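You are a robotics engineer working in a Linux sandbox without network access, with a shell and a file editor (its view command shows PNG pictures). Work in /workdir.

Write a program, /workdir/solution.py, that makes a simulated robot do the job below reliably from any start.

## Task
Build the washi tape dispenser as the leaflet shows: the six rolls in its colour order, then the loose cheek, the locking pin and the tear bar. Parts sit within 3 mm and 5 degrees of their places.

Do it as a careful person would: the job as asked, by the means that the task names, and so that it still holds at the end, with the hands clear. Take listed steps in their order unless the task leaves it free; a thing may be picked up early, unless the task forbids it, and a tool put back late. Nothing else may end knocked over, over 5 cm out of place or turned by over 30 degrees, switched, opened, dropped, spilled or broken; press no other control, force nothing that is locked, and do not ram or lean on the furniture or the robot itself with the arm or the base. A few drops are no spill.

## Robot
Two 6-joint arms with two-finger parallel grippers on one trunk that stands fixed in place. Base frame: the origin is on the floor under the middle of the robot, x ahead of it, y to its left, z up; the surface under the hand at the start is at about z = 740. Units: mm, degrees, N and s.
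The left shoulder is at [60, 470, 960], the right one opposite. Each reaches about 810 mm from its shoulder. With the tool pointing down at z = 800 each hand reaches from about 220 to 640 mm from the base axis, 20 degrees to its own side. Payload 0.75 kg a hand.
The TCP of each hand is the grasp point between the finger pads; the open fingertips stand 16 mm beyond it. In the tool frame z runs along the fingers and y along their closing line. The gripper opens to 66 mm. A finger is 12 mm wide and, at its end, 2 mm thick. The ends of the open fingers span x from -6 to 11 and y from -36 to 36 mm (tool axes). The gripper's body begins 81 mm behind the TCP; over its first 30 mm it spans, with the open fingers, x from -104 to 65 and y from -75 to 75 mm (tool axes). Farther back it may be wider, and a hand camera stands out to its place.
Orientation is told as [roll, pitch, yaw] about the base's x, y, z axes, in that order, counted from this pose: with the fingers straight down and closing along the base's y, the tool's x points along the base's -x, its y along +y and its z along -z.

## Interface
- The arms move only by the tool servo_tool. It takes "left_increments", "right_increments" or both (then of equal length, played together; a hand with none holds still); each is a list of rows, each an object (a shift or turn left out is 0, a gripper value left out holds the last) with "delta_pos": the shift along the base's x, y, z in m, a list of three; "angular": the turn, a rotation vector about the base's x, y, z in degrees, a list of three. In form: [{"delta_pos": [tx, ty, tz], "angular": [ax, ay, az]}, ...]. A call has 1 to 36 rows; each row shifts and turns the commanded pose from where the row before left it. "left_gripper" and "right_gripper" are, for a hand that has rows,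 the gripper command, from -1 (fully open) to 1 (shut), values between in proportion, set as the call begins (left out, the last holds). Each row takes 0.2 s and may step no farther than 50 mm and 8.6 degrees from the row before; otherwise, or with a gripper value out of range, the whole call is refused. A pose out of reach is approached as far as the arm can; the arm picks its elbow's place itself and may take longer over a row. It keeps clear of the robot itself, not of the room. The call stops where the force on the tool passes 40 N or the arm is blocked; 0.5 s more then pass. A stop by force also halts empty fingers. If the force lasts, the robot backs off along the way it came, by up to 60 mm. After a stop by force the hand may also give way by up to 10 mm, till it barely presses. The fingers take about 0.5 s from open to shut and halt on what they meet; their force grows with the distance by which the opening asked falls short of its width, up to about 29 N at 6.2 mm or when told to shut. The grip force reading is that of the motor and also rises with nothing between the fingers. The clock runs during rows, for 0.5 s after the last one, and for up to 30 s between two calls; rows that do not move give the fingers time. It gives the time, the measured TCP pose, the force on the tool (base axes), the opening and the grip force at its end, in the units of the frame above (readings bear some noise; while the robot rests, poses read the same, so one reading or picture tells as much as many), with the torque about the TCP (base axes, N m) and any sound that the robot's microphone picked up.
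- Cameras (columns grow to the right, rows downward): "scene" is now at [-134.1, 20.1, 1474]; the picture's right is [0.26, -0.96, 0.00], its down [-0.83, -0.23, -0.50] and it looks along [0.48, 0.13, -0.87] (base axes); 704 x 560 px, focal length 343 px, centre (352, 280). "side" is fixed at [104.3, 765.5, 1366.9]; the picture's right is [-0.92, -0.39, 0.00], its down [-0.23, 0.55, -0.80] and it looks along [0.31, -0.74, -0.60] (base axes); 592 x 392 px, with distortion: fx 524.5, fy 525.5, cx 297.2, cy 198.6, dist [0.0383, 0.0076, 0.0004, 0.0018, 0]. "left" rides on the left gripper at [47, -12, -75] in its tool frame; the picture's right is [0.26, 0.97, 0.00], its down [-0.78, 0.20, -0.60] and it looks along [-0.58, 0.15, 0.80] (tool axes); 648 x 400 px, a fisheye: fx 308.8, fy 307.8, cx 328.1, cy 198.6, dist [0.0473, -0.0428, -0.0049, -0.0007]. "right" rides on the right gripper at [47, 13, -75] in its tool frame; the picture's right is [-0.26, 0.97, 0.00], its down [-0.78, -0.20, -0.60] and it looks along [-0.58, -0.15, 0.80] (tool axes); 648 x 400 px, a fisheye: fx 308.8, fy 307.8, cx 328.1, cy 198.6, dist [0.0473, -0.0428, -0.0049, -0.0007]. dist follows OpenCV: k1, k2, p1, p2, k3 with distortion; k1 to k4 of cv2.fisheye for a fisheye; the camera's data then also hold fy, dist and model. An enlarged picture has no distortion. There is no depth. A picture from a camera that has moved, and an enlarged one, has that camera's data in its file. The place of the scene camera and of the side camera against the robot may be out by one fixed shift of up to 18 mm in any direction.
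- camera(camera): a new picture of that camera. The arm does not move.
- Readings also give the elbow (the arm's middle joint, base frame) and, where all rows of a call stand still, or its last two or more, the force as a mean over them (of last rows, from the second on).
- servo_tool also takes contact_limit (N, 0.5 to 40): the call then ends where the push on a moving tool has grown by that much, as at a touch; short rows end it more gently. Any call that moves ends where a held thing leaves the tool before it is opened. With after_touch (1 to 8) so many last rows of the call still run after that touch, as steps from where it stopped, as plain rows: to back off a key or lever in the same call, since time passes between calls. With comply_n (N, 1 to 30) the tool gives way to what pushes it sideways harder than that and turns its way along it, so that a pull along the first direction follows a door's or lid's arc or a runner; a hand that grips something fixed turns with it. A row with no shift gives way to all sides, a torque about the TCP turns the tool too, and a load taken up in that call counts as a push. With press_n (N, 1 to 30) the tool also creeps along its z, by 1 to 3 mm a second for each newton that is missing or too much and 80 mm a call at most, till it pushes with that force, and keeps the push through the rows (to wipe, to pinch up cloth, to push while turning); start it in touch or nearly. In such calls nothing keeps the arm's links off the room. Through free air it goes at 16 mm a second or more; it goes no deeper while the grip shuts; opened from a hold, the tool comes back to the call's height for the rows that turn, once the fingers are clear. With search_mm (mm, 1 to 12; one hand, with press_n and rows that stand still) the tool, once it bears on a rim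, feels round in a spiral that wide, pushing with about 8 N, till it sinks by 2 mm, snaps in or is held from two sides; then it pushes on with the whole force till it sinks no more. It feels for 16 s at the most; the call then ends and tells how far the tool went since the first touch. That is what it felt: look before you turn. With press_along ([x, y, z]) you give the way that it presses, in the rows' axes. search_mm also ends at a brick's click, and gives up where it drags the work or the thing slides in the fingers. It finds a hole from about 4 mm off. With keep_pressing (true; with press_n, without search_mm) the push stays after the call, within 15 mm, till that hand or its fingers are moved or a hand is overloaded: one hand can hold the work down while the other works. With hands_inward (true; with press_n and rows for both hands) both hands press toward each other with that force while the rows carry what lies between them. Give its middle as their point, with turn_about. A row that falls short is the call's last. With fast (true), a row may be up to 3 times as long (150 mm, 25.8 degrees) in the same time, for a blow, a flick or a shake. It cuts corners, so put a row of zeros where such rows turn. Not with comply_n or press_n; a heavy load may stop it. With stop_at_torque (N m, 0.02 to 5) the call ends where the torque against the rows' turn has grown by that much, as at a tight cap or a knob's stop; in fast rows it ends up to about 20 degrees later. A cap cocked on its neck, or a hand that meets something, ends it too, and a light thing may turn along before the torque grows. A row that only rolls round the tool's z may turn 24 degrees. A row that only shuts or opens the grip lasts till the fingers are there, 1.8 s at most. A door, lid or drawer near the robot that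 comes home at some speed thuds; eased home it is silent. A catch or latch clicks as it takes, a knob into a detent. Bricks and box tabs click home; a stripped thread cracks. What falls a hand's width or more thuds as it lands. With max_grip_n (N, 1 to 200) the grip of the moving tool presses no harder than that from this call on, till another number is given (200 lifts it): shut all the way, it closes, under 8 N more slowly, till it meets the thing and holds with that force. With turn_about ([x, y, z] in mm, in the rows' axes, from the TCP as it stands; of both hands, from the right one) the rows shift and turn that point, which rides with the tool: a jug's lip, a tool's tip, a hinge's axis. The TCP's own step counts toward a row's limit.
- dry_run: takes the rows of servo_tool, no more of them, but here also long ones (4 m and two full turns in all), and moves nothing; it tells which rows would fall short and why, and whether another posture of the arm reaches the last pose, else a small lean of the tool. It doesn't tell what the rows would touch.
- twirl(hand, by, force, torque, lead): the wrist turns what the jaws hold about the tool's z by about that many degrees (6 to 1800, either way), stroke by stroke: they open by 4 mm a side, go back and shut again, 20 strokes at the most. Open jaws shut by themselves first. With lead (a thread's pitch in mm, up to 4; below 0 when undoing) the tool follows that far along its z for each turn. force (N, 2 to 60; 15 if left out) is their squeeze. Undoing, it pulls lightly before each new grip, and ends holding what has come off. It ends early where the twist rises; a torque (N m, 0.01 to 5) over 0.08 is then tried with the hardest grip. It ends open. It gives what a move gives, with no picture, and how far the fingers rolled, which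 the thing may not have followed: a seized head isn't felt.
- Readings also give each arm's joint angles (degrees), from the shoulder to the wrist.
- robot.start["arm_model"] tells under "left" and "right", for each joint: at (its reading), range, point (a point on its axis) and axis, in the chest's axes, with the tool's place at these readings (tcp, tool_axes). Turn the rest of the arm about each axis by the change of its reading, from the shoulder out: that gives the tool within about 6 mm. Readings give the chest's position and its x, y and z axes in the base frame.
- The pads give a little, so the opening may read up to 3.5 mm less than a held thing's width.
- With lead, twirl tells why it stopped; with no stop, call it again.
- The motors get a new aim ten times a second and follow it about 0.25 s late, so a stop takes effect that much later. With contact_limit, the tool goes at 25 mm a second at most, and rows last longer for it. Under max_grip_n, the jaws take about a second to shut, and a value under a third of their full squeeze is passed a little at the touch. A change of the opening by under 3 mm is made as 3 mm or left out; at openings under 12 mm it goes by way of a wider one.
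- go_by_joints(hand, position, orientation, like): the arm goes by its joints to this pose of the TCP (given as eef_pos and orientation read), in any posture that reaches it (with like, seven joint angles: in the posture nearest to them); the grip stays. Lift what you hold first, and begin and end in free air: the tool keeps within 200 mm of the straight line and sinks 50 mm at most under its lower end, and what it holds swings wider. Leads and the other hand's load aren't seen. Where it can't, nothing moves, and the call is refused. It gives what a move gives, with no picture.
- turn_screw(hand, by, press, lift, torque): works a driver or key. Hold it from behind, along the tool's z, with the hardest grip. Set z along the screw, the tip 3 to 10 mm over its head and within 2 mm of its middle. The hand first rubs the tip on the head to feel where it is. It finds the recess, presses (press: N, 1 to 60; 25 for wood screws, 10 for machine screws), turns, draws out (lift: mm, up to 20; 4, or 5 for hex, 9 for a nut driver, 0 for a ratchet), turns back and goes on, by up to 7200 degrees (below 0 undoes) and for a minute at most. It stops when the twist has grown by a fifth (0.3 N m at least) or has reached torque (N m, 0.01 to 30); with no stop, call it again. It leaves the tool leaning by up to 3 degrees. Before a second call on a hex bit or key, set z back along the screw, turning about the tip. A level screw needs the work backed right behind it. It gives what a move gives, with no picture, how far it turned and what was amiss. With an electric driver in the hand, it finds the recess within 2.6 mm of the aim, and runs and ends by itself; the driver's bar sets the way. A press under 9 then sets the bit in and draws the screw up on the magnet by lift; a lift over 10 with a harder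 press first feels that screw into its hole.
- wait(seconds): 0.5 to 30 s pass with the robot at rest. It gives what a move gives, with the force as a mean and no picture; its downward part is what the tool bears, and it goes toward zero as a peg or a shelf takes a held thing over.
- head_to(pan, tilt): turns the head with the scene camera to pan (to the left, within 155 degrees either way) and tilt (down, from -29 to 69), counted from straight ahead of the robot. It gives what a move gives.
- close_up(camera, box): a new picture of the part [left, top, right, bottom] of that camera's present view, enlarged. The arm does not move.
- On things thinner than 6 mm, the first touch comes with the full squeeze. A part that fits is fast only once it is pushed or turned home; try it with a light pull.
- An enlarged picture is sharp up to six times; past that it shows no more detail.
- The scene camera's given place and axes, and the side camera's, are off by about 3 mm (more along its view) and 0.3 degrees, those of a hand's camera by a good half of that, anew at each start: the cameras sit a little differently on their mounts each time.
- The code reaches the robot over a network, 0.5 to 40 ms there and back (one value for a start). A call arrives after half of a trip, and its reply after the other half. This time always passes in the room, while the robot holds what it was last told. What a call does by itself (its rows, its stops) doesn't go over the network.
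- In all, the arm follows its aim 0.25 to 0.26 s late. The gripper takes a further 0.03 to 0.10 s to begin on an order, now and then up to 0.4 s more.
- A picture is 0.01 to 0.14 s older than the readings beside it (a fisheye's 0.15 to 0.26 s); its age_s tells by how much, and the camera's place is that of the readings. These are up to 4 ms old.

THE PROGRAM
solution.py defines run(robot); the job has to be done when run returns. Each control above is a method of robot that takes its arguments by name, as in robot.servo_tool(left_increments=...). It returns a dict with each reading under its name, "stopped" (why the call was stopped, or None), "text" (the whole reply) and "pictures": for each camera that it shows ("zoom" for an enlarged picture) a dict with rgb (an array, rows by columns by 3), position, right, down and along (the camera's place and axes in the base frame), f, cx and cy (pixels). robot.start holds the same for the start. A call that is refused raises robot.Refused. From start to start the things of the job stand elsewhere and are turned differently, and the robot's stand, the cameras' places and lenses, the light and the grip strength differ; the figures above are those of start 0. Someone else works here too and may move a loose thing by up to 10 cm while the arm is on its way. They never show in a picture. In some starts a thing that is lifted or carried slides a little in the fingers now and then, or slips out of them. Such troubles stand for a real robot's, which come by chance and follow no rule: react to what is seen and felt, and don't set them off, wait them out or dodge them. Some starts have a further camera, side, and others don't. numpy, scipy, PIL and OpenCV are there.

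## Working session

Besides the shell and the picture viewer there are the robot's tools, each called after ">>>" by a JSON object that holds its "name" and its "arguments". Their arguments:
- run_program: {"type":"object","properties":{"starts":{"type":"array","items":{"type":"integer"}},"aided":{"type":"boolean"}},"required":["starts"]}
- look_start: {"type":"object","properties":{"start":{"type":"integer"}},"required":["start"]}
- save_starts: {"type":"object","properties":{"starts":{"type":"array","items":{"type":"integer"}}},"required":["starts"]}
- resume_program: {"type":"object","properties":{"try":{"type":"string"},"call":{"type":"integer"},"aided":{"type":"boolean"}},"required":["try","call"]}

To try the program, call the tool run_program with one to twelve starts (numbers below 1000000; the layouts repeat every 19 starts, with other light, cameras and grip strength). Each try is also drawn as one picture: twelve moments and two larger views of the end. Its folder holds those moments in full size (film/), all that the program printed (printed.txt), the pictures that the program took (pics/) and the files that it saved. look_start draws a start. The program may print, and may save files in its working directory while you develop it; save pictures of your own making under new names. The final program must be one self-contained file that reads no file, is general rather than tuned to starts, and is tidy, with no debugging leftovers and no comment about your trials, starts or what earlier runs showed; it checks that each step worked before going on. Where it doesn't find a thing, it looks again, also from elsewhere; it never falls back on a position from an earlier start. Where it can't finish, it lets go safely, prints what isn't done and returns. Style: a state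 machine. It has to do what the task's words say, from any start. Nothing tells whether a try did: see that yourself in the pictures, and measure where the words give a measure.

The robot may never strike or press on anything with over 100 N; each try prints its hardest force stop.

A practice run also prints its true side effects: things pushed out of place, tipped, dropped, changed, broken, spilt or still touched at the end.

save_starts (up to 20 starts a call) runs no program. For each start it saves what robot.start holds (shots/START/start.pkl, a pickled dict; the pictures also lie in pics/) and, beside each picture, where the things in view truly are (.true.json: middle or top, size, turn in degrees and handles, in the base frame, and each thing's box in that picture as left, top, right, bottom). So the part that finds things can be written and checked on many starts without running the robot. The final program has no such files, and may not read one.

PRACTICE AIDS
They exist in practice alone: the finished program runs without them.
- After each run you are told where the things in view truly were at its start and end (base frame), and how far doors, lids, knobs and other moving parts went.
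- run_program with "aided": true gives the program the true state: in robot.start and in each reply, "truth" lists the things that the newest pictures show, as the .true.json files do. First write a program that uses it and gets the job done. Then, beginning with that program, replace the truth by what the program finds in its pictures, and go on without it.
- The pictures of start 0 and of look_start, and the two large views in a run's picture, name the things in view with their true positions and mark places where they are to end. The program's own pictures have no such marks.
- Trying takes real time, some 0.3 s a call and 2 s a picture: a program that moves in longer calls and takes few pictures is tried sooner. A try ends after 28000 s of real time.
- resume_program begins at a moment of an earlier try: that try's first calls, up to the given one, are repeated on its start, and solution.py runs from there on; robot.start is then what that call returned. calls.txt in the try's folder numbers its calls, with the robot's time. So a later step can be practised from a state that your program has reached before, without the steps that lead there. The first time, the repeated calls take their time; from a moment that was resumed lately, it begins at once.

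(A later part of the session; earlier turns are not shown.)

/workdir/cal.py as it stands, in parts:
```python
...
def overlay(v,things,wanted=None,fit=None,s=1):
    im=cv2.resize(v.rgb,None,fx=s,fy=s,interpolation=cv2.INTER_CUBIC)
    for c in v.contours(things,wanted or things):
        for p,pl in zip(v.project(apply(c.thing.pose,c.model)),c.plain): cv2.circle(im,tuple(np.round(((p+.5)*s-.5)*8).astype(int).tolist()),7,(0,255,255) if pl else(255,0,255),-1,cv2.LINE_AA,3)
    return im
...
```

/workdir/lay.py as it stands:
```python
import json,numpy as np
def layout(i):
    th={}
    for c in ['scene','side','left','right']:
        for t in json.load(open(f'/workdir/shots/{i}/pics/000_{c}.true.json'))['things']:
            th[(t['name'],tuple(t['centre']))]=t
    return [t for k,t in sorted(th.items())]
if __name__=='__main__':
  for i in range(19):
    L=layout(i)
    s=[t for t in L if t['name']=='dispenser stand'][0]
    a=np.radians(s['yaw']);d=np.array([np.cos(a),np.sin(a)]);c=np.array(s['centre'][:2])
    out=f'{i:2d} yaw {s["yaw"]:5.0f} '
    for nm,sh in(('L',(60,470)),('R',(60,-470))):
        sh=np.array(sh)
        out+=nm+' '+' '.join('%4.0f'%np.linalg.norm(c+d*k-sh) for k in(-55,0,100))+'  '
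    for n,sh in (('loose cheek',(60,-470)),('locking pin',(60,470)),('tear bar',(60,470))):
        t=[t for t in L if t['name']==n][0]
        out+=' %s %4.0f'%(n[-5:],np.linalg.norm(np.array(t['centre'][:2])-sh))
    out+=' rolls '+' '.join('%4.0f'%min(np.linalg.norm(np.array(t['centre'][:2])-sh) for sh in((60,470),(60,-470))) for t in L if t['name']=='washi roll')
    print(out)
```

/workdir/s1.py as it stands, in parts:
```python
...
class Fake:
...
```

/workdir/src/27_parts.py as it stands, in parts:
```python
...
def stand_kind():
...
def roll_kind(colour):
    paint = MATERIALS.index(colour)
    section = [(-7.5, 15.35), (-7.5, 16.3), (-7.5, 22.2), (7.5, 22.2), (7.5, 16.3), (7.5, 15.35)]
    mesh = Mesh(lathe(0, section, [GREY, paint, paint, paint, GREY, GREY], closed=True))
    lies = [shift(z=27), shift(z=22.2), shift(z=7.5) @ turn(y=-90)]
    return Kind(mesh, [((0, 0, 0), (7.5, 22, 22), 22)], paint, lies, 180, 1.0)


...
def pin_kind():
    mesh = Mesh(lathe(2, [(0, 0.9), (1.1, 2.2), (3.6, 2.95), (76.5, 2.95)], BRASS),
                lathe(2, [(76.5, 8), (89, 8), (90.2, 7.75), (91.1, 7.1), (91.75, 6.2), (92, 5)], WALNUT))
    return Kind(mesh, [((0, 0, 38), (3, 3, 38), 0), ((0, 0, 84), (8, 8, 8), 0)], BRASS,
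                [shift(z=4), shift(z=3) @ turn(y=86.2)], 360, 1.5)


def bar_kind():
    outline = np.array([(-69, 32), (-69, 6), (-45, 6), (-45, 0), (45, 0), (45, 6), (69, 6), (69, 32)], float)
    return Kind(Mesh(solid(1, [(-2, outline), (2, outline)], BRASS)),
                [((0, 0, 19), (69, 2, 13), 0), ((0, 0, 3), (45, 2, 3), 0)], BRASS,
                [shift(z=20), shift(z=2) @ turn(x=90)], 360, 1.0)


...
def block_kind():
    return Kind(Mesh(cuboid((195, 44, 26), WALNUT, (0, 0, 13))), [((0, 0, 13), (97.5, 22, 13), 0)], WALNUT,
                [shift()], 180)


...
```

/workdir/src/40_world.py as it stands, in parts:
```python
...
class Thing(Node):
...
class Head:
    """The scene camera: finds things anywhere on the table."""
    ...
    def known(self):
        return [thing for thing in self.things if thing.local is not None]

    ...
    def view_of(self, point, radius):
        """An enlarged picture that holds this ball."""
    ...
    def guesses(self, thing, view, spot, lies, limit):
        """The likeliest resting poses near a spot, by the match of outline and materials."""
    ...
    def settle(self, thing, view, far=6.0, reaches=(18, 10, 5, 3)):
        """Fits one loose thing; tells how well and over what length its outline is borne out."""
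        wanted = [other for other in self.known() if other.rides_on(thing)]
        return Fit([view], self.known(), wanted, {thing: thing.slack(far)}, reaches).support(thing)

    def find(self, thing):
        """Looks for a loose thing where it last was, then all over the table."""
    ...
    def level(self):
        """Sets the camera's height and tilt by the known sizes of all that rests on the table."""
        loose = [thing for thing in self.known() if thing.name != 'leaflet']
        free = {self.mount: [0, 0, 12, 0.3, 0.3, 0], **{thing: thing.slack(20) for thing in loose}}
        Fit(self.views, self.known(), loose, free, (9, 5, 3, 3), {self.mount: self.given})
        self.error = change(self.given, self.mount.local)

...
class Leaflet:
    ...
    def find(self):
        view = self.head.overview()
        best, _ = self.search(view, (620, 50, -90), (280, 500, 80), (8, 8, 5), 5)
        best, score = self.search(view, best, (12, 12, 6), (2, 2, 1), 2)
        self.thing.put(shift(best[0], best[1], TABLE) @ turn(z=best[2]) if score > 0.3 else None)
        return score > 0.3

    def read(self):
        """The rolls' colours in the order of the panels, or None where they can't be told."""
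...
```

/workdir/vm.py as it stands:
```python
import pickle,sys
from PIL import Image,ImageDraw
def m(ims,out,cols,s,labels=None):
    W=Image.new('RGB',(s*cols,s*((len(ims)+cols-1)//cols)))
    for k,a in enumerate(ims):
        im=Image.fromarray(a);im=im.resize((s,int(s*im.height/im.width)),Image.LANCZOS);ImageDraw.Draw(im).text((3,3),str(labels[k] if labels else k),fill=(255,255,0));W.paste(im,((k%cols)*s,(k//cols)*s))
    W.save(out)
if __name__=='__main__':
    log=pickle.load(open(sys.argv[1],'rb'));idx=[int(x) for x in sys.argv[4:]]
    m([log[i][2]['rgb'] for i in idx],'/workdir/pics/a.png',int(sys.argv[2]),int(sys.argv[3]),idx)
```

```bash
cd /workdir && cat src/40_world.py load.py s1.py
```

```text
# ---------------------------------------------------------------- what lies where

class Trouble(Exception):
    """A step has not worked out."""


class Thing(Node):
    def __init__(self, name, kind):
        super().__init__(name, None, None, kind.mesh)
        self.kind = kind
        points = kind.mesh.points
        self.middle = (points.min(0) + points.max(0)) / 2
        self.radius = np.linalg.norm(points - self.middle, axis=1).max()
        self.cloud = np.vstack([box_points(*block, 9) for block in kind.blocks])

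    @property
    def centre(self):
        return apply(self.pose, self.middle)

    def slack(self, far=2.0):
        """How far the thing may be from where it is thought to rest."""
        tilt = self.kind.wobble
        return [far, far, tilt / 2, tilt, tilt, far]

    def distance(self, points, where=None):
        """Distance of points from the thing; below zero inside it."""
        local, out = apply(inv(self.pose if where is None else where), points), np.inf
        for centre, half, rounding in self.kind.blocks:
            q = np.abs(local - centre) - half
            across = np.hypot(*np.maximum(q[:, 1:] + rounding, 0).T) + np.minimum(q[:, 1:].max(1) + rounding, 0) - rounding
            out = np.minimum(out, np.hypot(np.maximum(q[:, 0], 0), np.maximum(across, 0))
                             + np.minimum(np.maximum(q[:, 0], across), 0))
        return out


def box_points(centre, half, rounding, step):
    """Points on the skin of a box whose edges along x are rounded."""
    grid = np.stack(np.meshgrid(*[np.linspace(-1, 1, int(2 * h / step) + 2) for h in half]), -1).reshape(-1, 3)
    points = grid[np.abs(grid).max(1) == 1] * half
    core = np.clip(points[:, 1:], rounding - np.array(half[1:]), np.array(half[1:]) - rounding)
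    out = points[:, 1:] - core
    points[:, 1:] = core + out * np.minimum(1, rounding / (np.linalg.norm(out, axis=1, keepdims=True) + 1e-9))
    return points + centre


def clearance(points, margins, things):
    """The least room that the points have beyond their margins, against the things and the table."""
    least = (points[:, 2] - TABLE - margins).min()
    margins = np.broadcast_to(margins, len(points))
    for thing in things:
        near = np.linalg.norm(points - thing.centre, axis=1) < thing.radius + 40
        if near.any():
            least = min(least, (thing.distance(points[near]) - margins[near]).min())
    return min(least, 30.0)


class Head:
    """The scene camera: finds things anywhere on the table."""

    def __init__(self, robot, things):
        self.robot, self.things = robot, things
        self.mount = Node('head', shift())
        self.camera = Node('scene', shift(), self.mount)
        self.white, self.whole, self.views, self.wide = None, None, [], None
        self.error = np.zeros(6)

    def aim(self, pan, tilt):
        self.robot.head_to(pan=pan, tilt=tilt)
        picture = self.robot.camera(camera='scene')['pictures']['scene']
        given = camera_pose(picture)
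        self.given = pose(given[:3, 3])
        self.mount.local, self.camera.local = changed(self.given, self.error), pose(rotation=given[:3, :3])
        if self.white is None:
            rough = View(picture, self.camera, np.zeros(3))
            table = np.stack(np.meshgrid(np.arange(320, 600, 5), np.arange(-250, 250, 5), [TABLE]), -1).reshape(-1, 3)
            u, v = np.clip(rough.project(table), 0, rough.size - 1).astype(int).T
            self.white = np.median(tones(picture['rgb'][v, u]), 0)
        self.whole = View(picture, self.camera, self.white)
        self.forget()

    def forget(self):
        """Something has moved, so the pictures at hand are stale."""
        self.views, self.wide = [], None

    def known(self):
        return [thing for thing in self.things if thing.local is not None]

    def enlarged(self, points):
        pixels, size = self.whole.project(points), self.whole.size
        half = np.clip((np.ptp(pixels, axis=0) / size).max(), 1 / 6, 1) * size / 2
        middle = np.clip((pixels.min(0) + pixels.max(0)) / 2, half, size - half)
        box = [int(round(n)) for n in np.r_[middle - half, middle + half]]
        return View(self.robot.close_up(camera='scene', box=box)['pictures']['zoom'], self.camera, self.white)

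    def overview(self):
        if self.wide is None:
            self.wide = self.enlarged([(200, 520, TABLE), (200, -520, TABLE), (900, 0, 1050)])
        return self.wide

    def view_of(self, point, radius):
        """An enlarged picture that holds this ball."""
        ball = point + radius * np.vstack([np.eye(3), -np.eye(3)])
        for view in self.views:
            pixels = view.project(ball)
            if (pixels > 0).all() and (pixels < view.size).all():
                return view
        self.views.append(self.enlarged(point + (ball - point) * 1.15))
        return self.views[-1]

    def sightings(self, thing):
        """Spots on the table where unexplained patches of the thing's material show, best first."""
        view, material = self.overview(), thing.kind.material
        others = [other for other in self.known() if other is not thing]
        _, paint, owner = view.render(others)
        sheet = np.isin(owner, [k for k, other in enumerate(others) if other.name == 'leaflet'])
        told = cv2.dilate(np.uint8((paint == material) | sheet), np.ones((5, 5), np.uint8))
        patch = cv2.morphologyEx(np.uint8((view.share[material] > 0.4) & (told == 0)), cv2.MORPH_CLOSE, np.ones((3, 3), np.uint8))
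        _, _, stats, centres = cv2.connectedComponentsWithStats(patch)
        height = apply(thing.kind.lies[0], thing.middle)[2]
        spots, found = view.on_level(centres[1:], TABLE + height), []
        plain = cv2.blur(view.share[GREY], (61, 61))
        for spot, pixel, area in zip(spots, centres[1:].astype(int), stats[1:, cv2.CC_STAT_AREA]):
            size = area * (np.linalg.norm(spot - self.camera.pose[:3, 3]) / view.f / thing.radius) ** 2
            if area >= 6 and 120 < spot[0] < 950 and abs(spot[1]) < 750:
                found.append((abs(np.log(size / 0.8)) - 3 * plain[pixel[1], pixel[0]], spot))
        return [spot for _, spot in sorted(found, key=lambda item: item[0])]

    def guesses(self, thing, view, spot, lies, limit):
        """The likeliest resting poses near a spot, by the match of outline and materials."""
        things, found = [other for other in self.known() if other is not thing] + [thing], []
        for lie in lies:
            round_ = np.ptp(apply(lie, thing.mesh.points), axis=0)
            period = 1 if abs(round_[0] - round_[1]) < 1 else thing.kind.period
            for yaw in np.arange(0, period, 15 if thing.radius < 60 else 10):
                where = shift(z=TABLE) @ turn(z=yaw) @ lie
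                centre = apply(where, thing.middle)
                where[:2, 3] += (view.on_level(view.project(spot), centre[2]) - centre)[:2]
                thing.put(where)
                step, gain = view.best_shift(things, [thing], limit)
                found.append((gain, pose(view.on_level(view.project(thing.centre) + step, centre[2]) - thing.centre) @ where))
        return [where for gain, where in sorted(found, key=lambda item: -item[0])[:4] if gain > 0]

    def settle(self, thing, view, far=6.0, reaches=(18, 10, 5, 3)):
        """Fits one loose thing; tells how well and over what length its outline is borne out."""
        wanted = [other for other in self.known() if other.rides_on(thing)]
        return Fit([view], self.known(), wanted, {thing: thing.slack(far)}, reaches).support(thing)

    def find(self, thing):
        """Looks for a loose thing where it last was, then all over the table."""
        before = thing.local
        if before is not None and thing.parent is None:
            share, length = self.settle(thing, self.view_of(thing.centre, thing.radius + 15), 2.0, (8, 5, 3))
            if share > 0.7 and length > 80:
                return True
        thing.put(None)
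        spots = self.sightings(thing)[:5]
        for lies, spot in itertools.product((thing.kind.lies[:1], thing.kind.lies), spots):
            view, tried = self.view_of(spot, thing.radius + 30), []
            for where in self.guesses(thing, view, spot, lies, 110):
                thing.put(where)
                share, length = self.settle(thing, view)
                tried.append((share * length ** 0.3, share, length, thing.local))
            if tried:
                _, share, length, where = max(tried, key=lambda item: item[0])
                if share > 0.7 and length > 80:
                    thing.put(where)
                    return True
        thing.put(None)
        return False

    def level(self):
        """Sets the camera's height and tilt by the known sizes of all that rests on the table."""
        loose = [thing for thing in self.known() if thing.name != 'leaflet']
        free = {self.mount: [0, 0, 12, 0.3, 0.3, 0], **{thing: thing.slack(20) for thing in loose}}
        Fit(self.views, self.known(), loose, free, (9, 5, 3, 3), {self.mount: self.given})
        self.error = change(self.given, self.mount.local)

    def free_table(self, points):
        """Which of these points on the table plane do lie on the table."""
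        view = self.overview()
        covered = cv2.dilate(np.uint8(view.render(self.known())[2] >= 0), np.ones((13, 13), np.uint8))
        bare = cv2.erode(np.uint8(cv2.blur(view.share[GREY], (3, 3)) > 0.5) | covered, np.ones((5, 5), np.uint8))
        u, v = np.moveaxis(np.clip(view.project(points), 0, view.size - 1).astype(int), -1, 0)
        return bare[v, u] > 0


class Leaflet:
    """The sheet on its easel: a title over four by three panels, of which 2 to 7 each add a roll."""

    CORNERS = np.array([(x, y) for y in (273, 186, 99) for x in (-200, -100, 0, 100)], float)
    INK = np.vstack([[(x, 288) for x in range(-180, 121, 30)], CORNERS[1:7] + (64, -54), CORNERS[1:7] + (88, -9),
                     [(-175, 213), (-150, 206), (-125, 206), (20, 44), (45, 54), (50, 35), (75, 31)],
                     [(x, y) for x in (112, 150, 190) for y in (28, 69)]])
    PAPER = np.vstack([CORNERS[:11] + (50, -9), CORNERS[:11] + (32, -7), CORNERS[[0, 7, 8, 9, 10]] + (14, -81),
                       CORNERS[:8] + (90, -30), [(150, 288), (175, 288), (125, 15), (175, 15), (182, 83)]])

    def __init__(self, head, thing):
        self.head, self.thing = head, thing

    @staticmethod
    def on_sheet(points):
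        return apply(SHEET, np.insert(np.asarray(points, float), 2, 0, axis=-1))

    def contrast(self, view, guesses, blur):
        """For each (x, y, yaw): how much darker the picture is at the sheet's ink than at its paper."""
        shade = cv2.GaussianBlur(view.tone[..., 2], (0, 0), blur * view.f / 1000).clip(-1.0, 0.0)
        marks, out = self.on_sheet(np.vstack([self.INK, self.PAPER])), np.zeros(len(guesses))
        for yaw in np.unique(guesses[:, 2]):
            rows = guesses[:, 2] == yaw
            points = apply(turn(z=yaw), marks) + np.insert(guesses[rows, :2], 2, TABLE, axis=1)[:, None]
            seen = cv2.remap(shade, np.float32(view.project(points)), None, cv2.INTER_LINEAR, None, cv2.BORDER_CONSTANT, -0.4)
            ink, paper = seen[:, :len(self.INK)], seen[:, len(self.INK):]
            out[rows] = paper.mean(1) - ink.mean(1) - paper.std(1) / 2
        return out

    def search(self, view, around, spans, steps, blur):
        axes = [middle + np.arange(-span, span + 0.1, step) for middle, span, step in zip(around, spans, steps)]
        guesses = np.stack(np.meshgrid(*axes), -1).reshape(-1, 3)
        scores = self.contrast(view, guesses, blur)
        return guesses[scores.argmax()], scores.max()

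    def find(self):
        view = self.head.overview()
        best, _ = self.search(view, (620, 50, -90), (280, 500, 80), (8, 8, 5), 5)
        best, score = self.search(view, best, (12, 12, 6), (2, 2, 1), 2)
        self.thing.put(shift(best[0], best[1], TABLE) @ turn(z=best[2]) if score > 0.3 else None)
        return score > 0.3

    def read(self):
        """The rolls' colours in the order of the panels, or None where they can't be told."""
        where = self.thing.pose
        view = self.head.enlarged(apply(where, self.on_sheet([(x, y) for x in (-220, 220) for y in (-10, 310)])))
        best, _ = self.search(view, (where[0, 3], where[1, 3], yaw_of(where)), (10, 10, 3), (1, 1, 0.5), 2)
        self.thing.put(shift(best[0], best[1], TABLE) @ turn(z=best[2]))
        patches = [np.mgrid[78:99, -20:1].reshape(2, -1).T, np.mgrid[55:76, -70:-38].reshape(2, -1).T]
        votes = []
        for corner in self.CORNERS[1:7]:
            pixels = view.project(apply(self.thing.pose, self.on_sheet(corner + np.vstack(patches))))
            u, v = np.clip(pixels, 0, view.size - 1).astype(int).T
            votes.append(view.share[-len(COLOURS):, v, u].mean(1))
        order = [COLOURS[k] for k in np.argmax(votes, 1)]
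        return order if len(set(order)) == len(COLOURS) and np.max(votes, 1).min() > 0.03 else None


import glob,pickle,time,sys
for f in sorted(glob.glob('/workdir/src/[1-8]*.py')): exec(compile(open(f).read(),f,'exec'))
from PIL import Image
from vm import m as montage
np.set_printoptions(linewidth=200,suppress=True,precision=2)
def overlay(v,things,wanted=None,s=1):
    im=cv2.resize(v.rgb,None,fx=s,fy=s,interpolation=cv2.INTER_CUBIC)
    for c in v.contours(things,wanted or things):
        for p,pl in zip(v.project(apply(c.thing.pose,c.model)),c.plain): cv2.circle(im,tuple(np.round(((p+.5)*s-.5)*8).astype(int).tolist()),7,(0,255,255) if pl else(255,0,255),-1,cv2.LINE_AA,3)
    return im
from load import *
from lay import layout
class Fake:
    def __init__(s,L): s.L=L;s.n=0
    def head_to(s,**k): pass
    def camera(s,camera): return {'pictures':{'scene':s.L[0][2]}}
    def close_up(s,camera,box):
        s.n+=1;p=s.L[0][2];k=704/(box[2]-box[0]);o=dict(p,f=p['f']*k,cx=(p['cx']-box[0])*k,cy=(p['cy']-box[1])*k);im=np.zeros((560,704,3),np.uint8)
        for e in sorted([e for e in s.L if e[1]=='scene'],key=lambda e:e[2]['f']):
            q=e[2];r=o['f']/q['f'];A=np.float32([[r,0,o['cx']-.5-r*(q['cx']-.5)],[0,r,o['cy']-.5-r*(q['cy']-.5)]])
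            src=q['rgb'] if r>.8 else cv2.GaussianBlur(q['rgb'],(0,0),.4/r)
            m=cv2.warpAffine(np.ones((560,704),np.uint8),A,(704,560),flags=cv2.INTER_NEAREST)>0;w=cv2.warpAffine(src,A,(704,560),flags=cv2.INTER_CUBIC,borderMode=cv2.BORDER_REPLICATE)
            if im.any(): w=np.uint8(np.clip(w*(im[m].mean(0)/w[m].mean(0) if m.any() else 1),0,255))
            im[m]=w[m]
        return {'pictures':{'zoom':dict(o,rgb=im)}}
ims=[]
for st in map(int,sys.argv[1:]):
    R=Fake(pickle.load(open(f'runs/011_start{st}/log.pkl','rb')));t0=time.time()
    T=[Thing('stand',stand_kind())]+[Thing(c,roll_kind(c)) for c in COLOURS]+[Thing('block',block_kind()),Thing('pin',pin_kind()),Thing('bar',bar_kind()),Thing('rest',rest_kind()),Thing('rest',rest_kind()),Thing('cheek',cheek_kind())]
    lf=Thing('leaflet',leaflet_kind());H=Head(R,T+[lf]);H.aim(0,52);Lf=Leaflet(H,lf);ok=Lf.find();miss=[]
    for t in T:
        if not H.find(t): miss.append(t.name)
        elif t.name=='stand': H.level()
    H.level()
    tr=np.array([t['centre'] for t in layout(st)]);err=np.array([min((t.centre-c for c in tr),key=np.linalg.norm) for t in T if t.local is not None])
    print(st,ok,Lf.read() if ok else 0,miss,H.error,'err',np.median(err,0),np.abs(err-np.median(err,0)).max(0),R.n,round(time.time()-t0))
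    ims.append(overlay(H.overview(),H.known()))
montage(ims,'pics/a.png',3,660)
```

```bash
cd /workdir && cat kin.py lay.py && cat collect.py
```

```text
import numpy as np, pickle
from scipy.spatial.transform import Rotation as Rot
R0=np.diag([-1.,1,-1])
def unit(v): v=np.array(v,float); return v/np.linalg.norm(v)
def Rz(a): return Rot.from_euler('z',a,degrees=True).as_matrix()
def Ry(a): return Rot.from_euler('y',a,degrees=True).as_matrix()
def Rx(a): return Rot.from_euler('x',a,degrees=True).as_matrix()
def rpy(o): return Rot.from_euler('xyz',o,degrees=True).as_matrix()@R0
def pose(R,p):
    T=np.eye(4);T[:3,:3]=R;T[:3,3]=p;return T
class Kin:
    def __init__(s,h):
        s.sg=np.array([-1,1,1,-1,1,-1.]) if h=='left' else np.ones(6)
        s.sh=np.array([60,470 if h=='left' else -470,960.])
    def chain(s,q):
        q=q*s.sg
        R=Rz(q[0])@Ry(q[1]);e=s.sh+R@[59.55,0,300]
        R=R@Ry(q[2]);w=e+R@[0,0,300]
        R=R@Rz(q[3])@Ry(q[4])@Rz(q[5])
        return e,w,pose(R,w+R@[0,0,199.7])
    def fk(s,q): return s.chain(q)[2]
    def ik(s,T):
        R=T[:3,:3];w=T[:3,3]-R[:,2]*199.7-s.sh
        a=np.hypot(59.55,300);d=np.linalg.norm(w)
        if d>a+299.9: return None
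        q0=np.degrees(np.arctan2(w[1],w[0]));off=np.degrees(np.arctan2(59.55,300))
        el=np.degrees(np.arccos((d*d-a*a-9e4)/(600*a)))
        q1=np.degrees(np.arctan2(np.hypot(w[0],w[1]),w[2])-np.arccos((a*a+d*d-9e4)/(2*a*d)))-off
        q2=el+off
        M=(Rz(q0)@Ry(q1+q2)).T@R
        return np.r_[q0,q1,q2,Rot.from_matrix(M).as_euler('ZYZ',degrees=True)]*s.sg
class J:
    def __init__(s,robot):
        s.r=robot;s.last=robot.start;s.k={h:Kin(h) for h in('left','right')}
        s.c={h:s.k[h].ik(s.T(h)) for h in s.k}
    def T(s,h): return pose(rpy(s.last[h+'_orientation']),s.last[h+'_eef_pos'])
    def q(s,h):
        from scipy.optimize import least_squares
        q=np.delete(np.array(s.last[h+'_joint angles']),2);T=s.T(h);el=np.array(s.last[h+'_elbow'])
        def f(x):
            e,w,F=s.k[h].chain(x)
            return np.r_[x-q,F[:3,3]-T[:3,3],Rot.from_matrix(F[:3,:3]@T[:3,:3].T).as_rotvec(degrees=True),e-el]
        r=least_squares(f,q);s.res=np.abs(r.fun).max();return r.x
    def rows(s,h,Ts):
        A=s.k[h].fk(s.c[h]);out=[]
        for B in Ts:
            out.append({'delta_pos':list((B[:3,3]-A[:3,3])/1000),'angular':list(Rot.from_matrix(B[:3,:3]@A[:3,:3].T).as_rotvec(degrees=True))});A=B
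        s.c[h]=s.k[h].ik(A)
        return out
    def toq(s,h,q,n=1,still=0,grip=None,**k):
        c=s.c[h];Ts=[s.k[h].fk(c+(q-c)*min(1,(i+1)/n)) for i in range(n+still)]
        a={h+'_increments':s.rows(h,Ts)}
        if grip is not None: a[h+'_gripper']=grip
        s.last=s.r.servo_tool(**a,**k)
        if s.last['stopped']: print('STOP',s.last['stopped'])
    def to(s,h,p,R,n=None,**k):
        q=s.k[h].ik(pose(R,p))
        assert q is not None and abs(q[5])<172 and q[1]<69 and q[4]<124,(p,q)
        if n is None: n=int(max(1,np.ceil(np.linalg.norm(s.k[h].fk(s.c[h])[:3,3]-p)/25),np.ceil(np.abs(q-s.c[h]).sum()/8)))
        while n>30:
            s.toq(h,s.c[h]+(q-s.c[h])*30/n,30);n-=30
        s.toq(h,q,n,**k)
    def show(s,h,tag=''):
        r=s.last
        print(tag,r['t'],r[h+'_eef_pos'],r[h+'_orientation'],r[h+'_ft_force'],r[h+'_gripper_width'],r[h+'_grip_force'],(s.c[h]-s.q(h)).round(2))
    def shot(s,cam,box):
        r=s.r.close_up(camera=cam,box=box);s.truth=r.get('truth');return r['pictures']['zoom']
def zbox(p,c,r):
    d=np.array(c)-p['position']
    z=d@p['along'];u=p['cx']+p['f']*(d@p['right'])/z;v=p['cy']+p['f']*(d@p['down'])/z
    s=r*p['f']/z
    return [int(u-s),int(v-s*0.8),int(u+s),int(v+s*0.8)]
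import json,numpy as np
def layout(i):
    th={}
    for c in ['scene','side','left','right']:
        for t in json.load(open(f'/workdir/shots/{i}/pics/000_{c}.true.json'))['things']:
            th[(t['name'],tuple(t['centre']))]=t
    return [t for k,t in sorted(th.items())]
if __name__=='__main__':
  for i in range(19):
    L=layout(i)
    s=[t for t in L if t['name']=='dispenser stand'][0]
    a=np.radians(s['yaw']);d=np.array([np.cos(a),np.sin(a)]);c=np.array(s['centre'][:2])
    out=f'{i:2d} yaw {s["yaw"]:5.0f} '
    for nm,sh in(('L',(60,470)),('R',(60,-470))):
        sh=np.array(sh)
        out+=nm+' '+' '.join('%4.0f'%np.linalg.norm(c+d*k-sh) for k in(-55,0,100))+'  '
    for n,sh in (('loose cheek',(60,-470)),('locking pin',(60,470)),('tear bar',(60,470))):
        t=[t for t in L if t['name']==n][0]
        out+=' %s %4.0f'%(n[-5:],np.linalg.norm(np.array(t['centre'][:2])-sh))
    out+=' rolls '+' '.join('%4.0f'%min(np.linalg.norm(np.array(t['centre'][:2])-sh) for sh in((60,470),(60,-470))) for t in L if t['name']=='washi roll')
    print(out)
from scipy.spatial.transform import Rotation as Rot
def run(robot):
    j=J(robot);log=[]
    def shot(name,cam,box):
        r=robot.close_up(camera=cam,box=[int(x) for x in box]);log.append((name,cam,r['pictures']['zoom'],dict(j.last,truth=r.get('truth'),pictures=None)));return r
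    for h,s in(('left',1),('right',-1)): j.to(h,np.array([300,450*s,1000.]),R0)
    r=robot.head_to(pan=0,tilt=52);r=robot.camera(camera='scene');p=r['pictures']['scene'];tr=r['truth'];log.append(('full','scene',p,dict(truth=tr)))
    shot('all','scene',[122,97,582,463])
    get=lambda n:[t for t in tr if t['name']==n]
    def clip(b): return [max(b[0],0),max(b[1],0),min(b[2],704),min(b[3],560)]
    for n,rad in(('dispenser stand',140),('roll rest',140),('parts block',150),('loose cheek',140),('leaflet',260)):
        for t in get(n): shot(n,'scene',clip(zbox(p,t['centre'],rad)))
    try:
      for n,z in(('roll rest',850),('parts block',890),('loose cheek',880),('dispenser stand',870)):
        for t in get(n):
            c=np.array([*t['centre'][:2],z]);hs=['left','right'] if n=='dispenser stand' else ['left' if c[1]>0 and n!='loose cheek' or n=='parts block' else 'right']
            for h in hs:
                sh=j.k[h].sh;d=(c-sh)*[1,1,0];L=np.linalg.norm(d);d/=L
                lean=np.degrees(np.arcsin(np.clip((L-570)/200,0,.6)));c2=c-d*max(0,L-680)+d*max(0,260-L)
                best=None
                for y in(t['yaw'],t['yaw']+180):
                    R=Rot.from_rotvec(np.cross(d,[0,0,1])*lean,degrees=True).as_matrix()@Rz(y)@R0;q=j.k[h].ik(pose(R,c2))
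                    if q is not None and (best is None or abs(q[5])<best[0]): best=abs(q[5]),R
                j.to(h,c2+[0,0,50],best[1]);j.to(h,c2,best[1],still=2)
                shot(n,h,[124,0,524,400]);j.to(h,c2+[0,0,70],best[1])
                if n=='dispenser stand' or h=='right' or n=='parts block': j.to(h,np.array([300,450*(1 if h=='left' else -1),1000.]),R0)
    except Exception as e: print('ERR',repr(e))
    pickle.dump(log,open('log.pkl','wb'))
```

```bash
cd /workdir && python3 s1.py 2 4 6 10 13 17 2>&1 | tail -12; cat vm.py
```

```text
2 True ['blue', 'yellow', 'red', 'green', 'purple', 'orange'] [] [ 0.   -0.   -5.44  0.03  0.12  0.  ] err [ 0.86 -0.21  0.  ] [16.62  4.17  0.17] 10 11
4 True ['blue', 'yellow', 'red', 'green', 'purple', 'orange'] ['block'] [-0.   -0.   -5.81 -0.15  0.24 -0.  ] err [ 2.12 -0.49  0.01] [38.92 10.71 35.3 ] 10 15
6 True ['blue', 'yellow', 'red', 'green', 'purple', 'orange'] [] [-0.   -0.   -2.88 -0.06  0.01  0.  ] err [-2.36  1.91  0.  ] [1.01 2.41 0.06] 9 10
10 True ['blue', 'yellow', 'red', 'green', 'purple', 'orange'] ['stand', 'block', 'bar'] [  0.    -0.   -14.39   0.23  -0.34  -0.  ] err [5.8  2.37 0.  ] [1.51 1.48 0.05] 8 15
13 True ['blue', 'yellow', 'red', 'green', 'purple', 'orange'] ['stand', 'block', 'rest'] [  0.     0.   -17.62  -0.16  -0.37  -0.  ] err [9.3  5.84 0.02] [42.52 18.58 35.65] 13 15
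17 True ['blue', 'yellow', 'red', 'green', 'purple', 'orange'] ['stand', 'block'] [  0.     0.   -18.26  -0.05  -0.06  -0.  ] err [-2.71  3.5   0.  ] [4.17 2.61 0.26] 11 14
import pickle,sys
from PIL import Image,ImageDraw
def m(ims,out,cols,s,labels=None):
    W=Image.new('RGB',(s*cols,s*((len(ims)+cols-1)//cols)))
    for k,a in enumerate(ims):
        im=Image.fromarray(a);im=im.resize((s,int(s*im.height/im.width)),Image.LANCZOS);ImageDraw.Draw(im).text((3,3),str(labels[k] if labels else k),fill=(255,255,0));W.paste(im,((k%cols)*s,(k//cols)*s))
    W.save(out)
if __name__=='__main__':
    log=pickle.load(open(sys.argv[1],'rb'));idx=[int(x) for x in sys.argv[4:]]
    m([log[i][2]['rgb'] for i in idx],'/workdir/pics/a.png',int(sys.argv[2]),int(sys.argv[3]),idx)
```

View /workdir/start0/pics/000_scene.png

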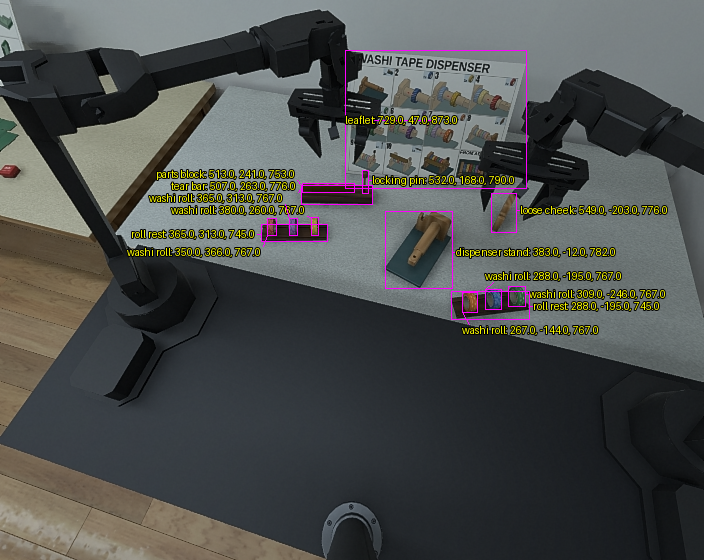

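View /workdir/pics/a.png

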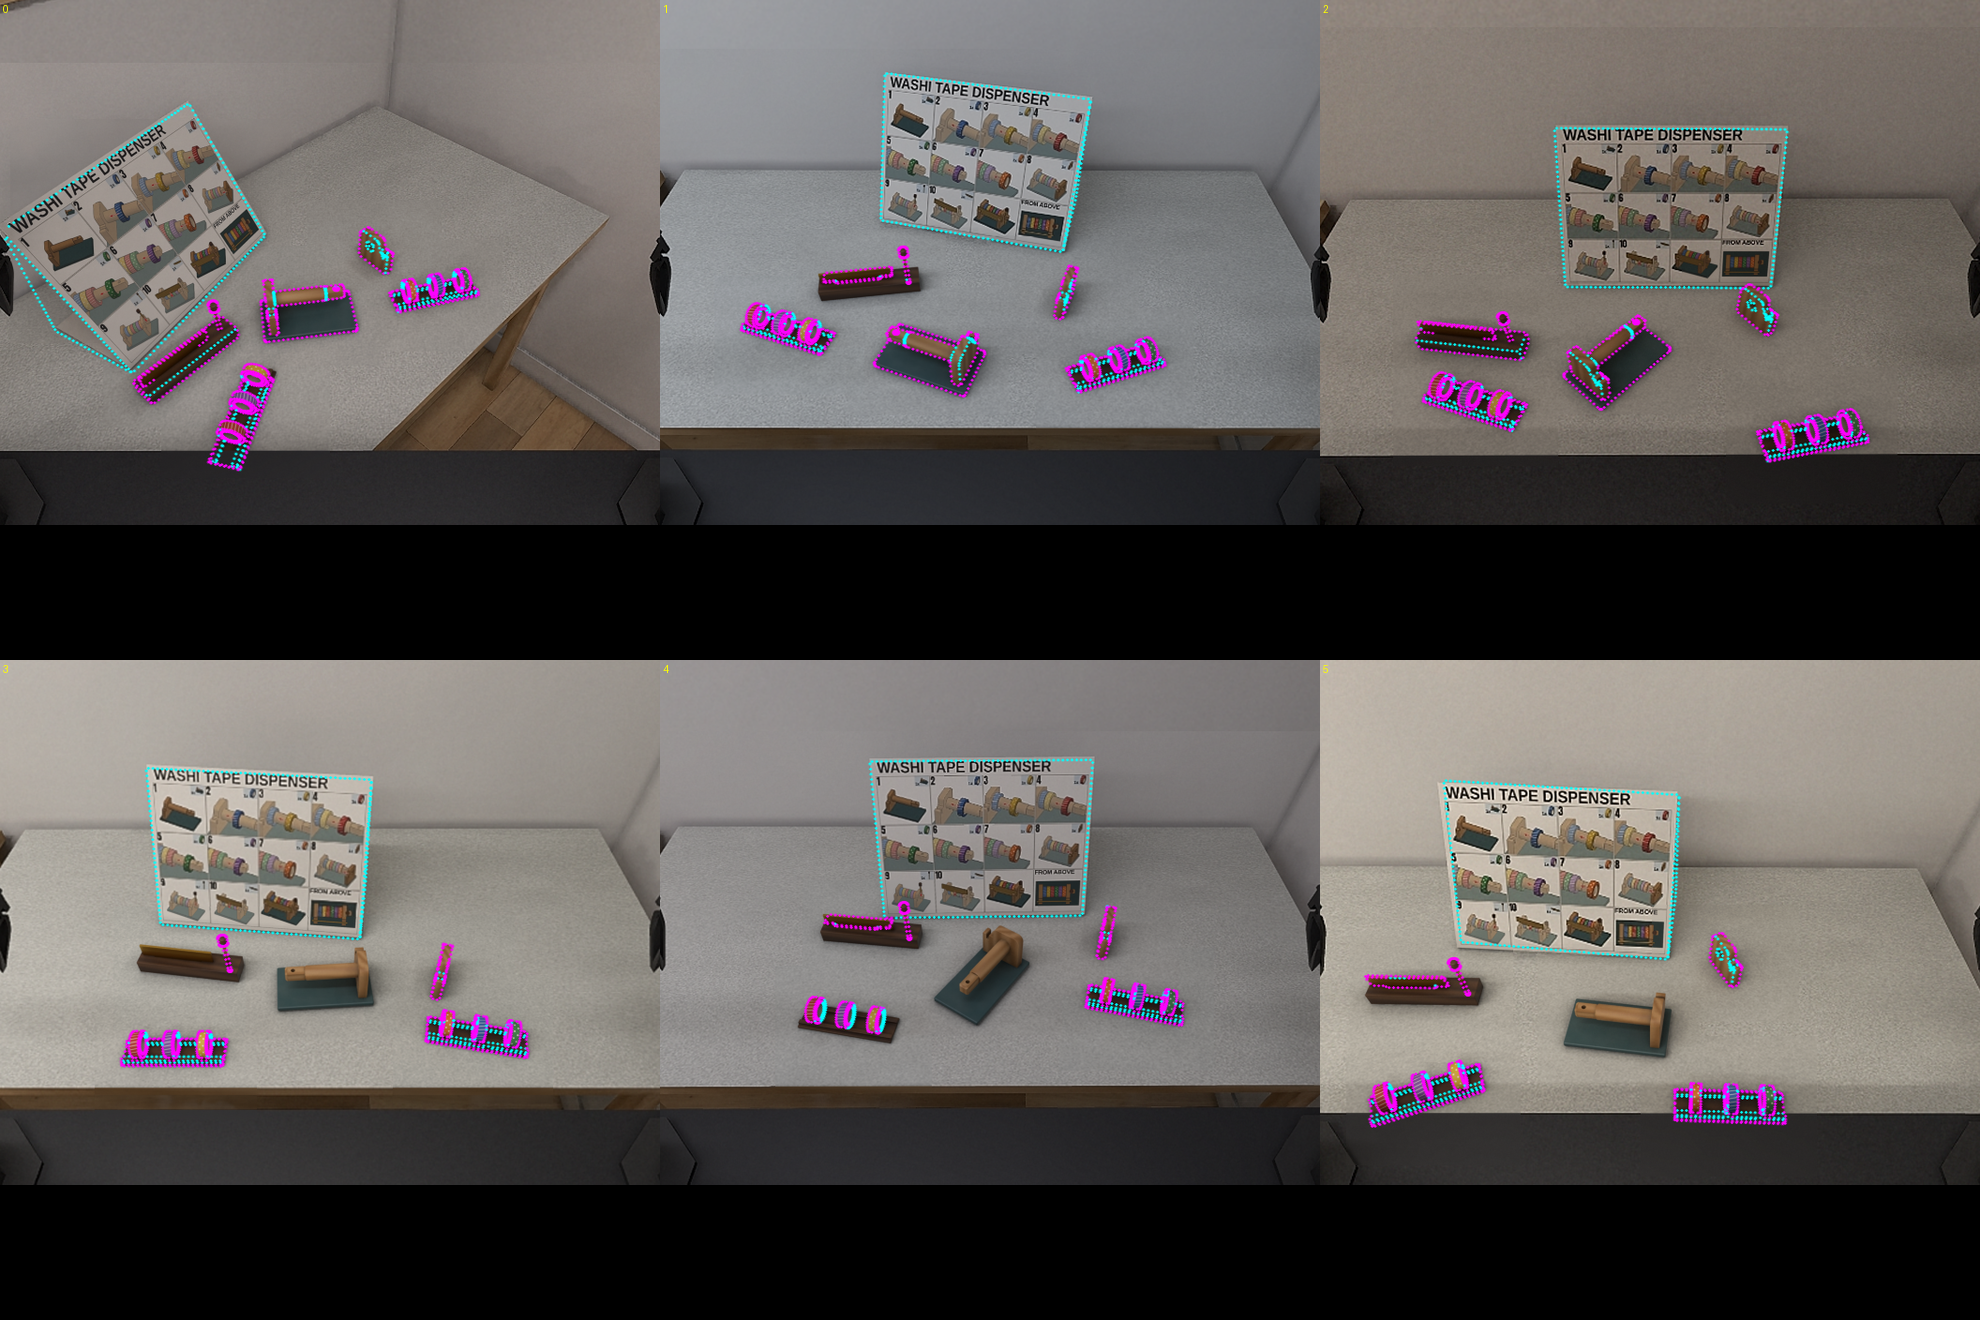

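```bash
cd /workdir && cat > s2.py <<'E'
import sys
args=sys.argv[1:];sys.argv=sys.argv[:1]
exec(open('s1.py').read().split('ims=[]')[0])
ims=[]
for st in map(int,args):
    R=Fake(pickle.load(open(f'runs/011_start{st}/log.pkl','rb')))
    T=[Thing(c,roll_kind(c)) for c in COLOURS]+[Thing('stand',stand_kind()),Thing('pin',pin_kind()),Thing('bar',bar_kind())]
    b=Thing('block',block_kind());H=Head(R,T+[b]);H.aim(0,52)
    for t in T:
        ok=H.find(t)
        if t.name in('orange','stand'): H.level()
        if not ok: print('miss',t.name)
    tr=[t for t in layout(st) if t['name']=='parts block'][0]
    v=H.view_of(np.array(tr['centre']),130)
    g=H.guesses(b,v,np.array(tr['centre']),b.kind.lies,110)
    b.put(g[0]);s=H.settle(b,v);print(st,tr['size'],tr['yaw'],s,b.centre-tr['centre'],[H.settle(t,v) for t in T[-2:] if t.local is not None])
    ims.append(overlay(v,H.known()))
montage(ims,'pics/a.png',3,660)
E
python3 s2.py 2 4 6 10 13 17
```

```text
2 [195.0, 44.0, 26.0] -42.0 (np.float64(0.9389332439503792), np.float64(1055.6886242429532)) [-0.47 -1.61  0.  ] [(np.float64(0.9427051381812986), np.float64(277.655374372343)), (np.float64(0.8076272616306628), np.float64(463.0080081223499))]Traceback (most recent call last):
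  File "/workdir/s2.py", line 13, in <module>
    tr=[t for t in layout(st) if t['name']=='parts block'][0]
       ~~~~~~~~~~~~~~~~~~~~~~~~~~~~~~~~~~~~~~~~~~~~~~~~~~~^^^
IndexError: list index out of range
```

View /workdir/pics/a.png

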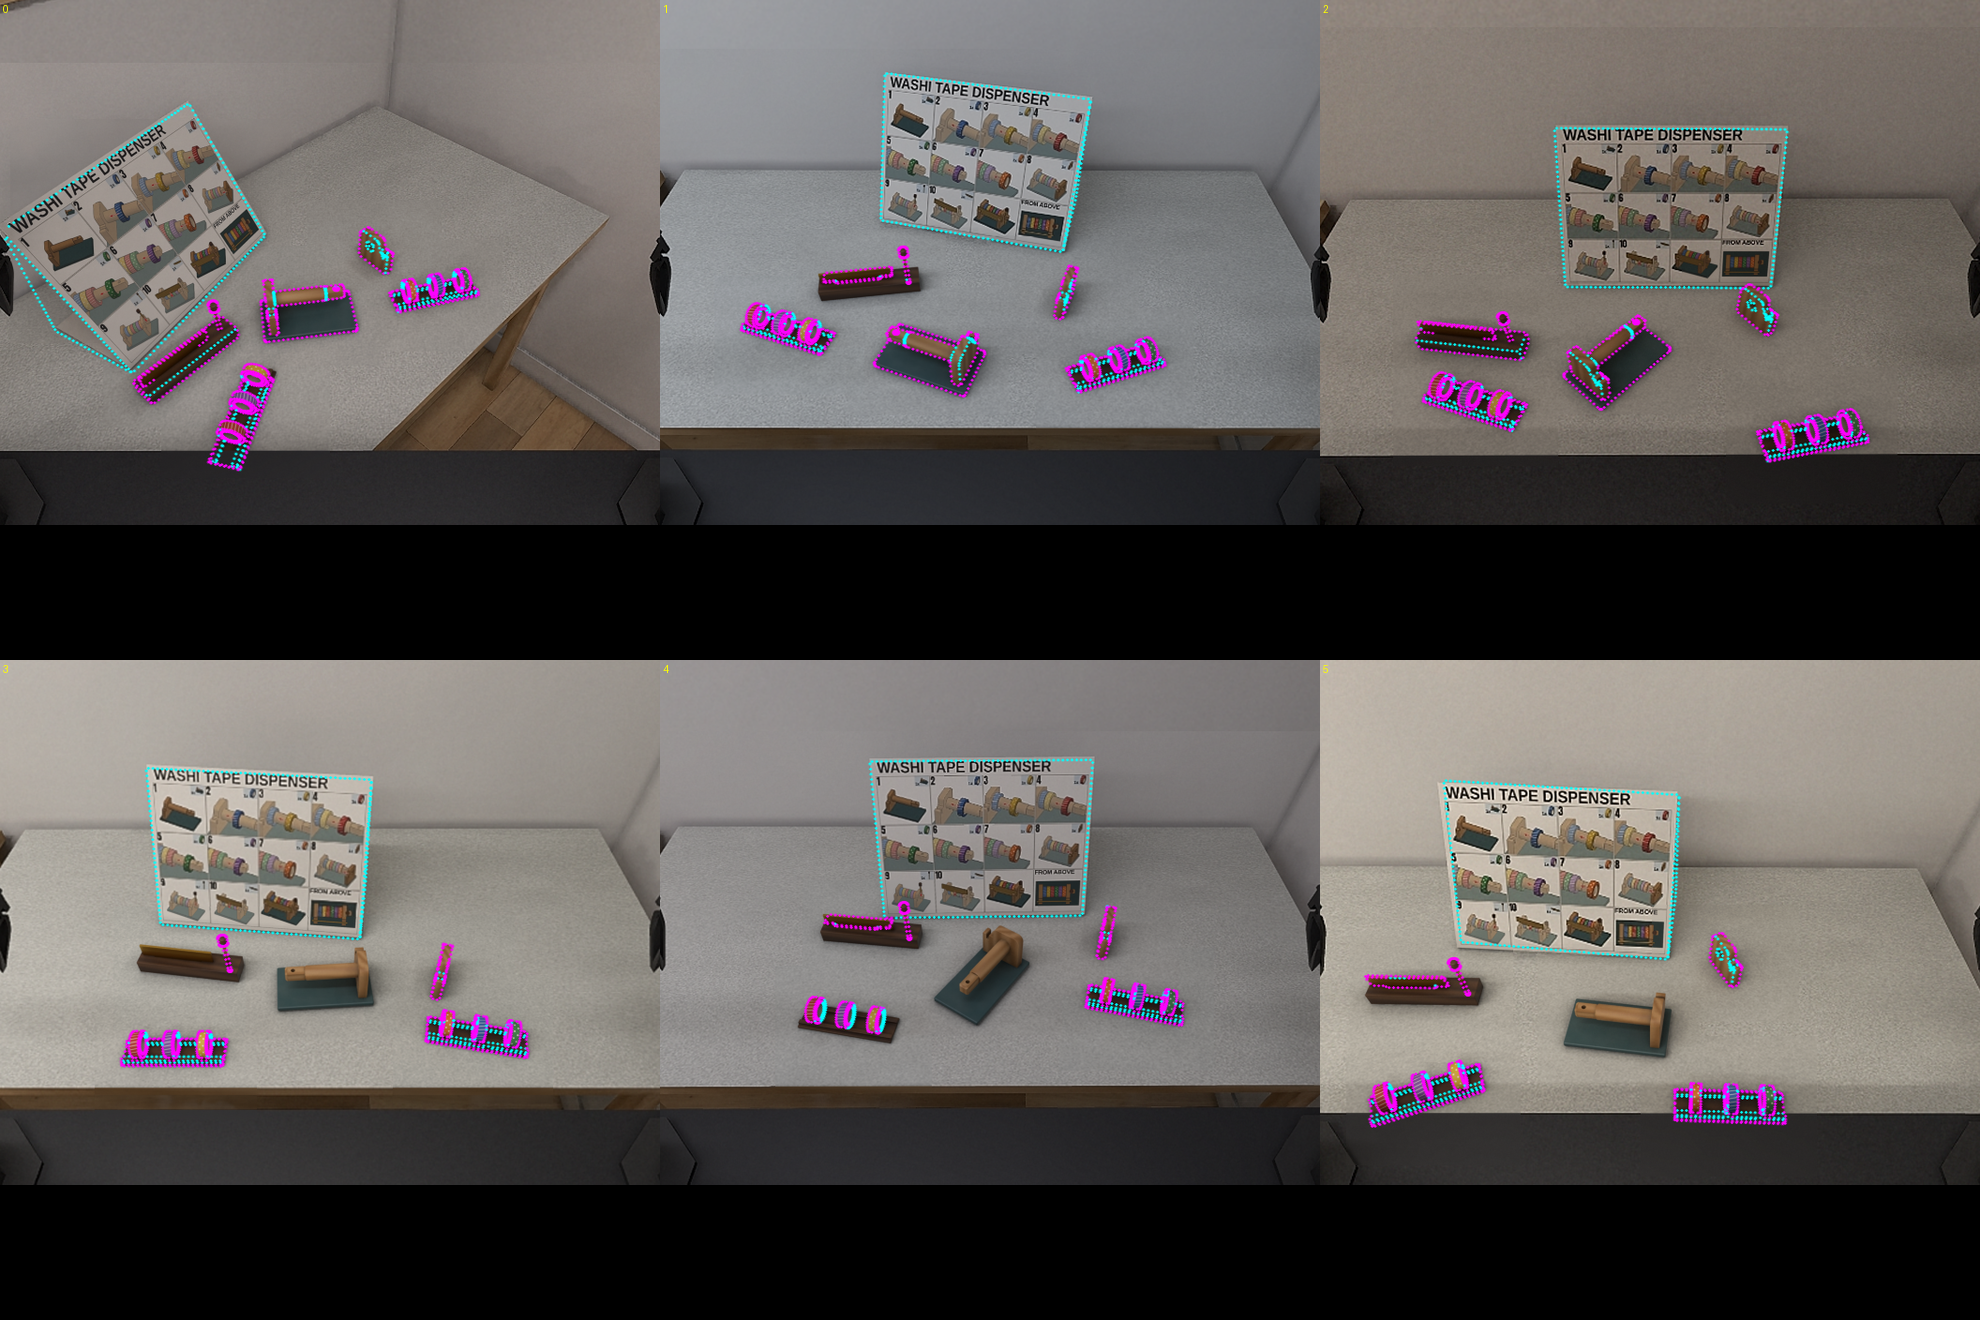

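```bash
cd /workdir && sed -i "s/t\['name'\]=='parts block'/t['name']=='tear bar'/; s/v=H.view_of(np.array(tr\['centre'\]),130)/tr['centre'][1]-=20;tr['centre'][2]=753;v=H.view_of(np.array(tr['centre']),130)/; s/3,660/3,560/" s2.py && python3 s2.py 4 10 13 17 7 8 | sed 's/np.float64//g' | cut -c1-220
```

```text
4 [138.0, 4.0, 32.0] -82.0 ((0.6677630330864418), (676.3334837320344)) [ 6.04 -2.34 -0.  ] [((0.9416449877603666), (259.41624441435687)), ((0.9341800159804131), (278.85071998752426))]
miss bar
10 [138.0, 4.0, 32.0] -98.0 ((0.6873962365286632), (575.9468724621985)) [-3.77 -0.82  0.  ] [((0.9304012143081156), (224.3997624244976))]
miss bar
13 [138.0, 4.0, 32.0] -97.0 ((0.6356621049702377), (632.9834744280322)) [-0.9   4.12  0.  ] [((0.919025158769892), (272.3670620859864))]
miss yellow
miss red
miss green
17 [138.0, 4.0, 32.0] -91.0 ((0.9732807753580415), (613.0552698425184)) [-5.35  0.2   0.  ] [((0.955579666862993), (235.0863778171859)), ((0.9546041608325018), (395.7601090918645))]
miss bar
7 [138.0, 4.0, 32.0] -92.0 ((0.6489023894131845), (593.7354307542122)) [-3.81  2.55 -0.  ] [((0.9458053128505621), (238.6559286688886))]
miss bar
8 [138.0, 4.0, 32.0] -98.0 ((0.7765395394528738), (679.7281789652084)) [-2.83 -2.09  0.  ] [((0.9303570881543294), (229.49011995079707))]
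```

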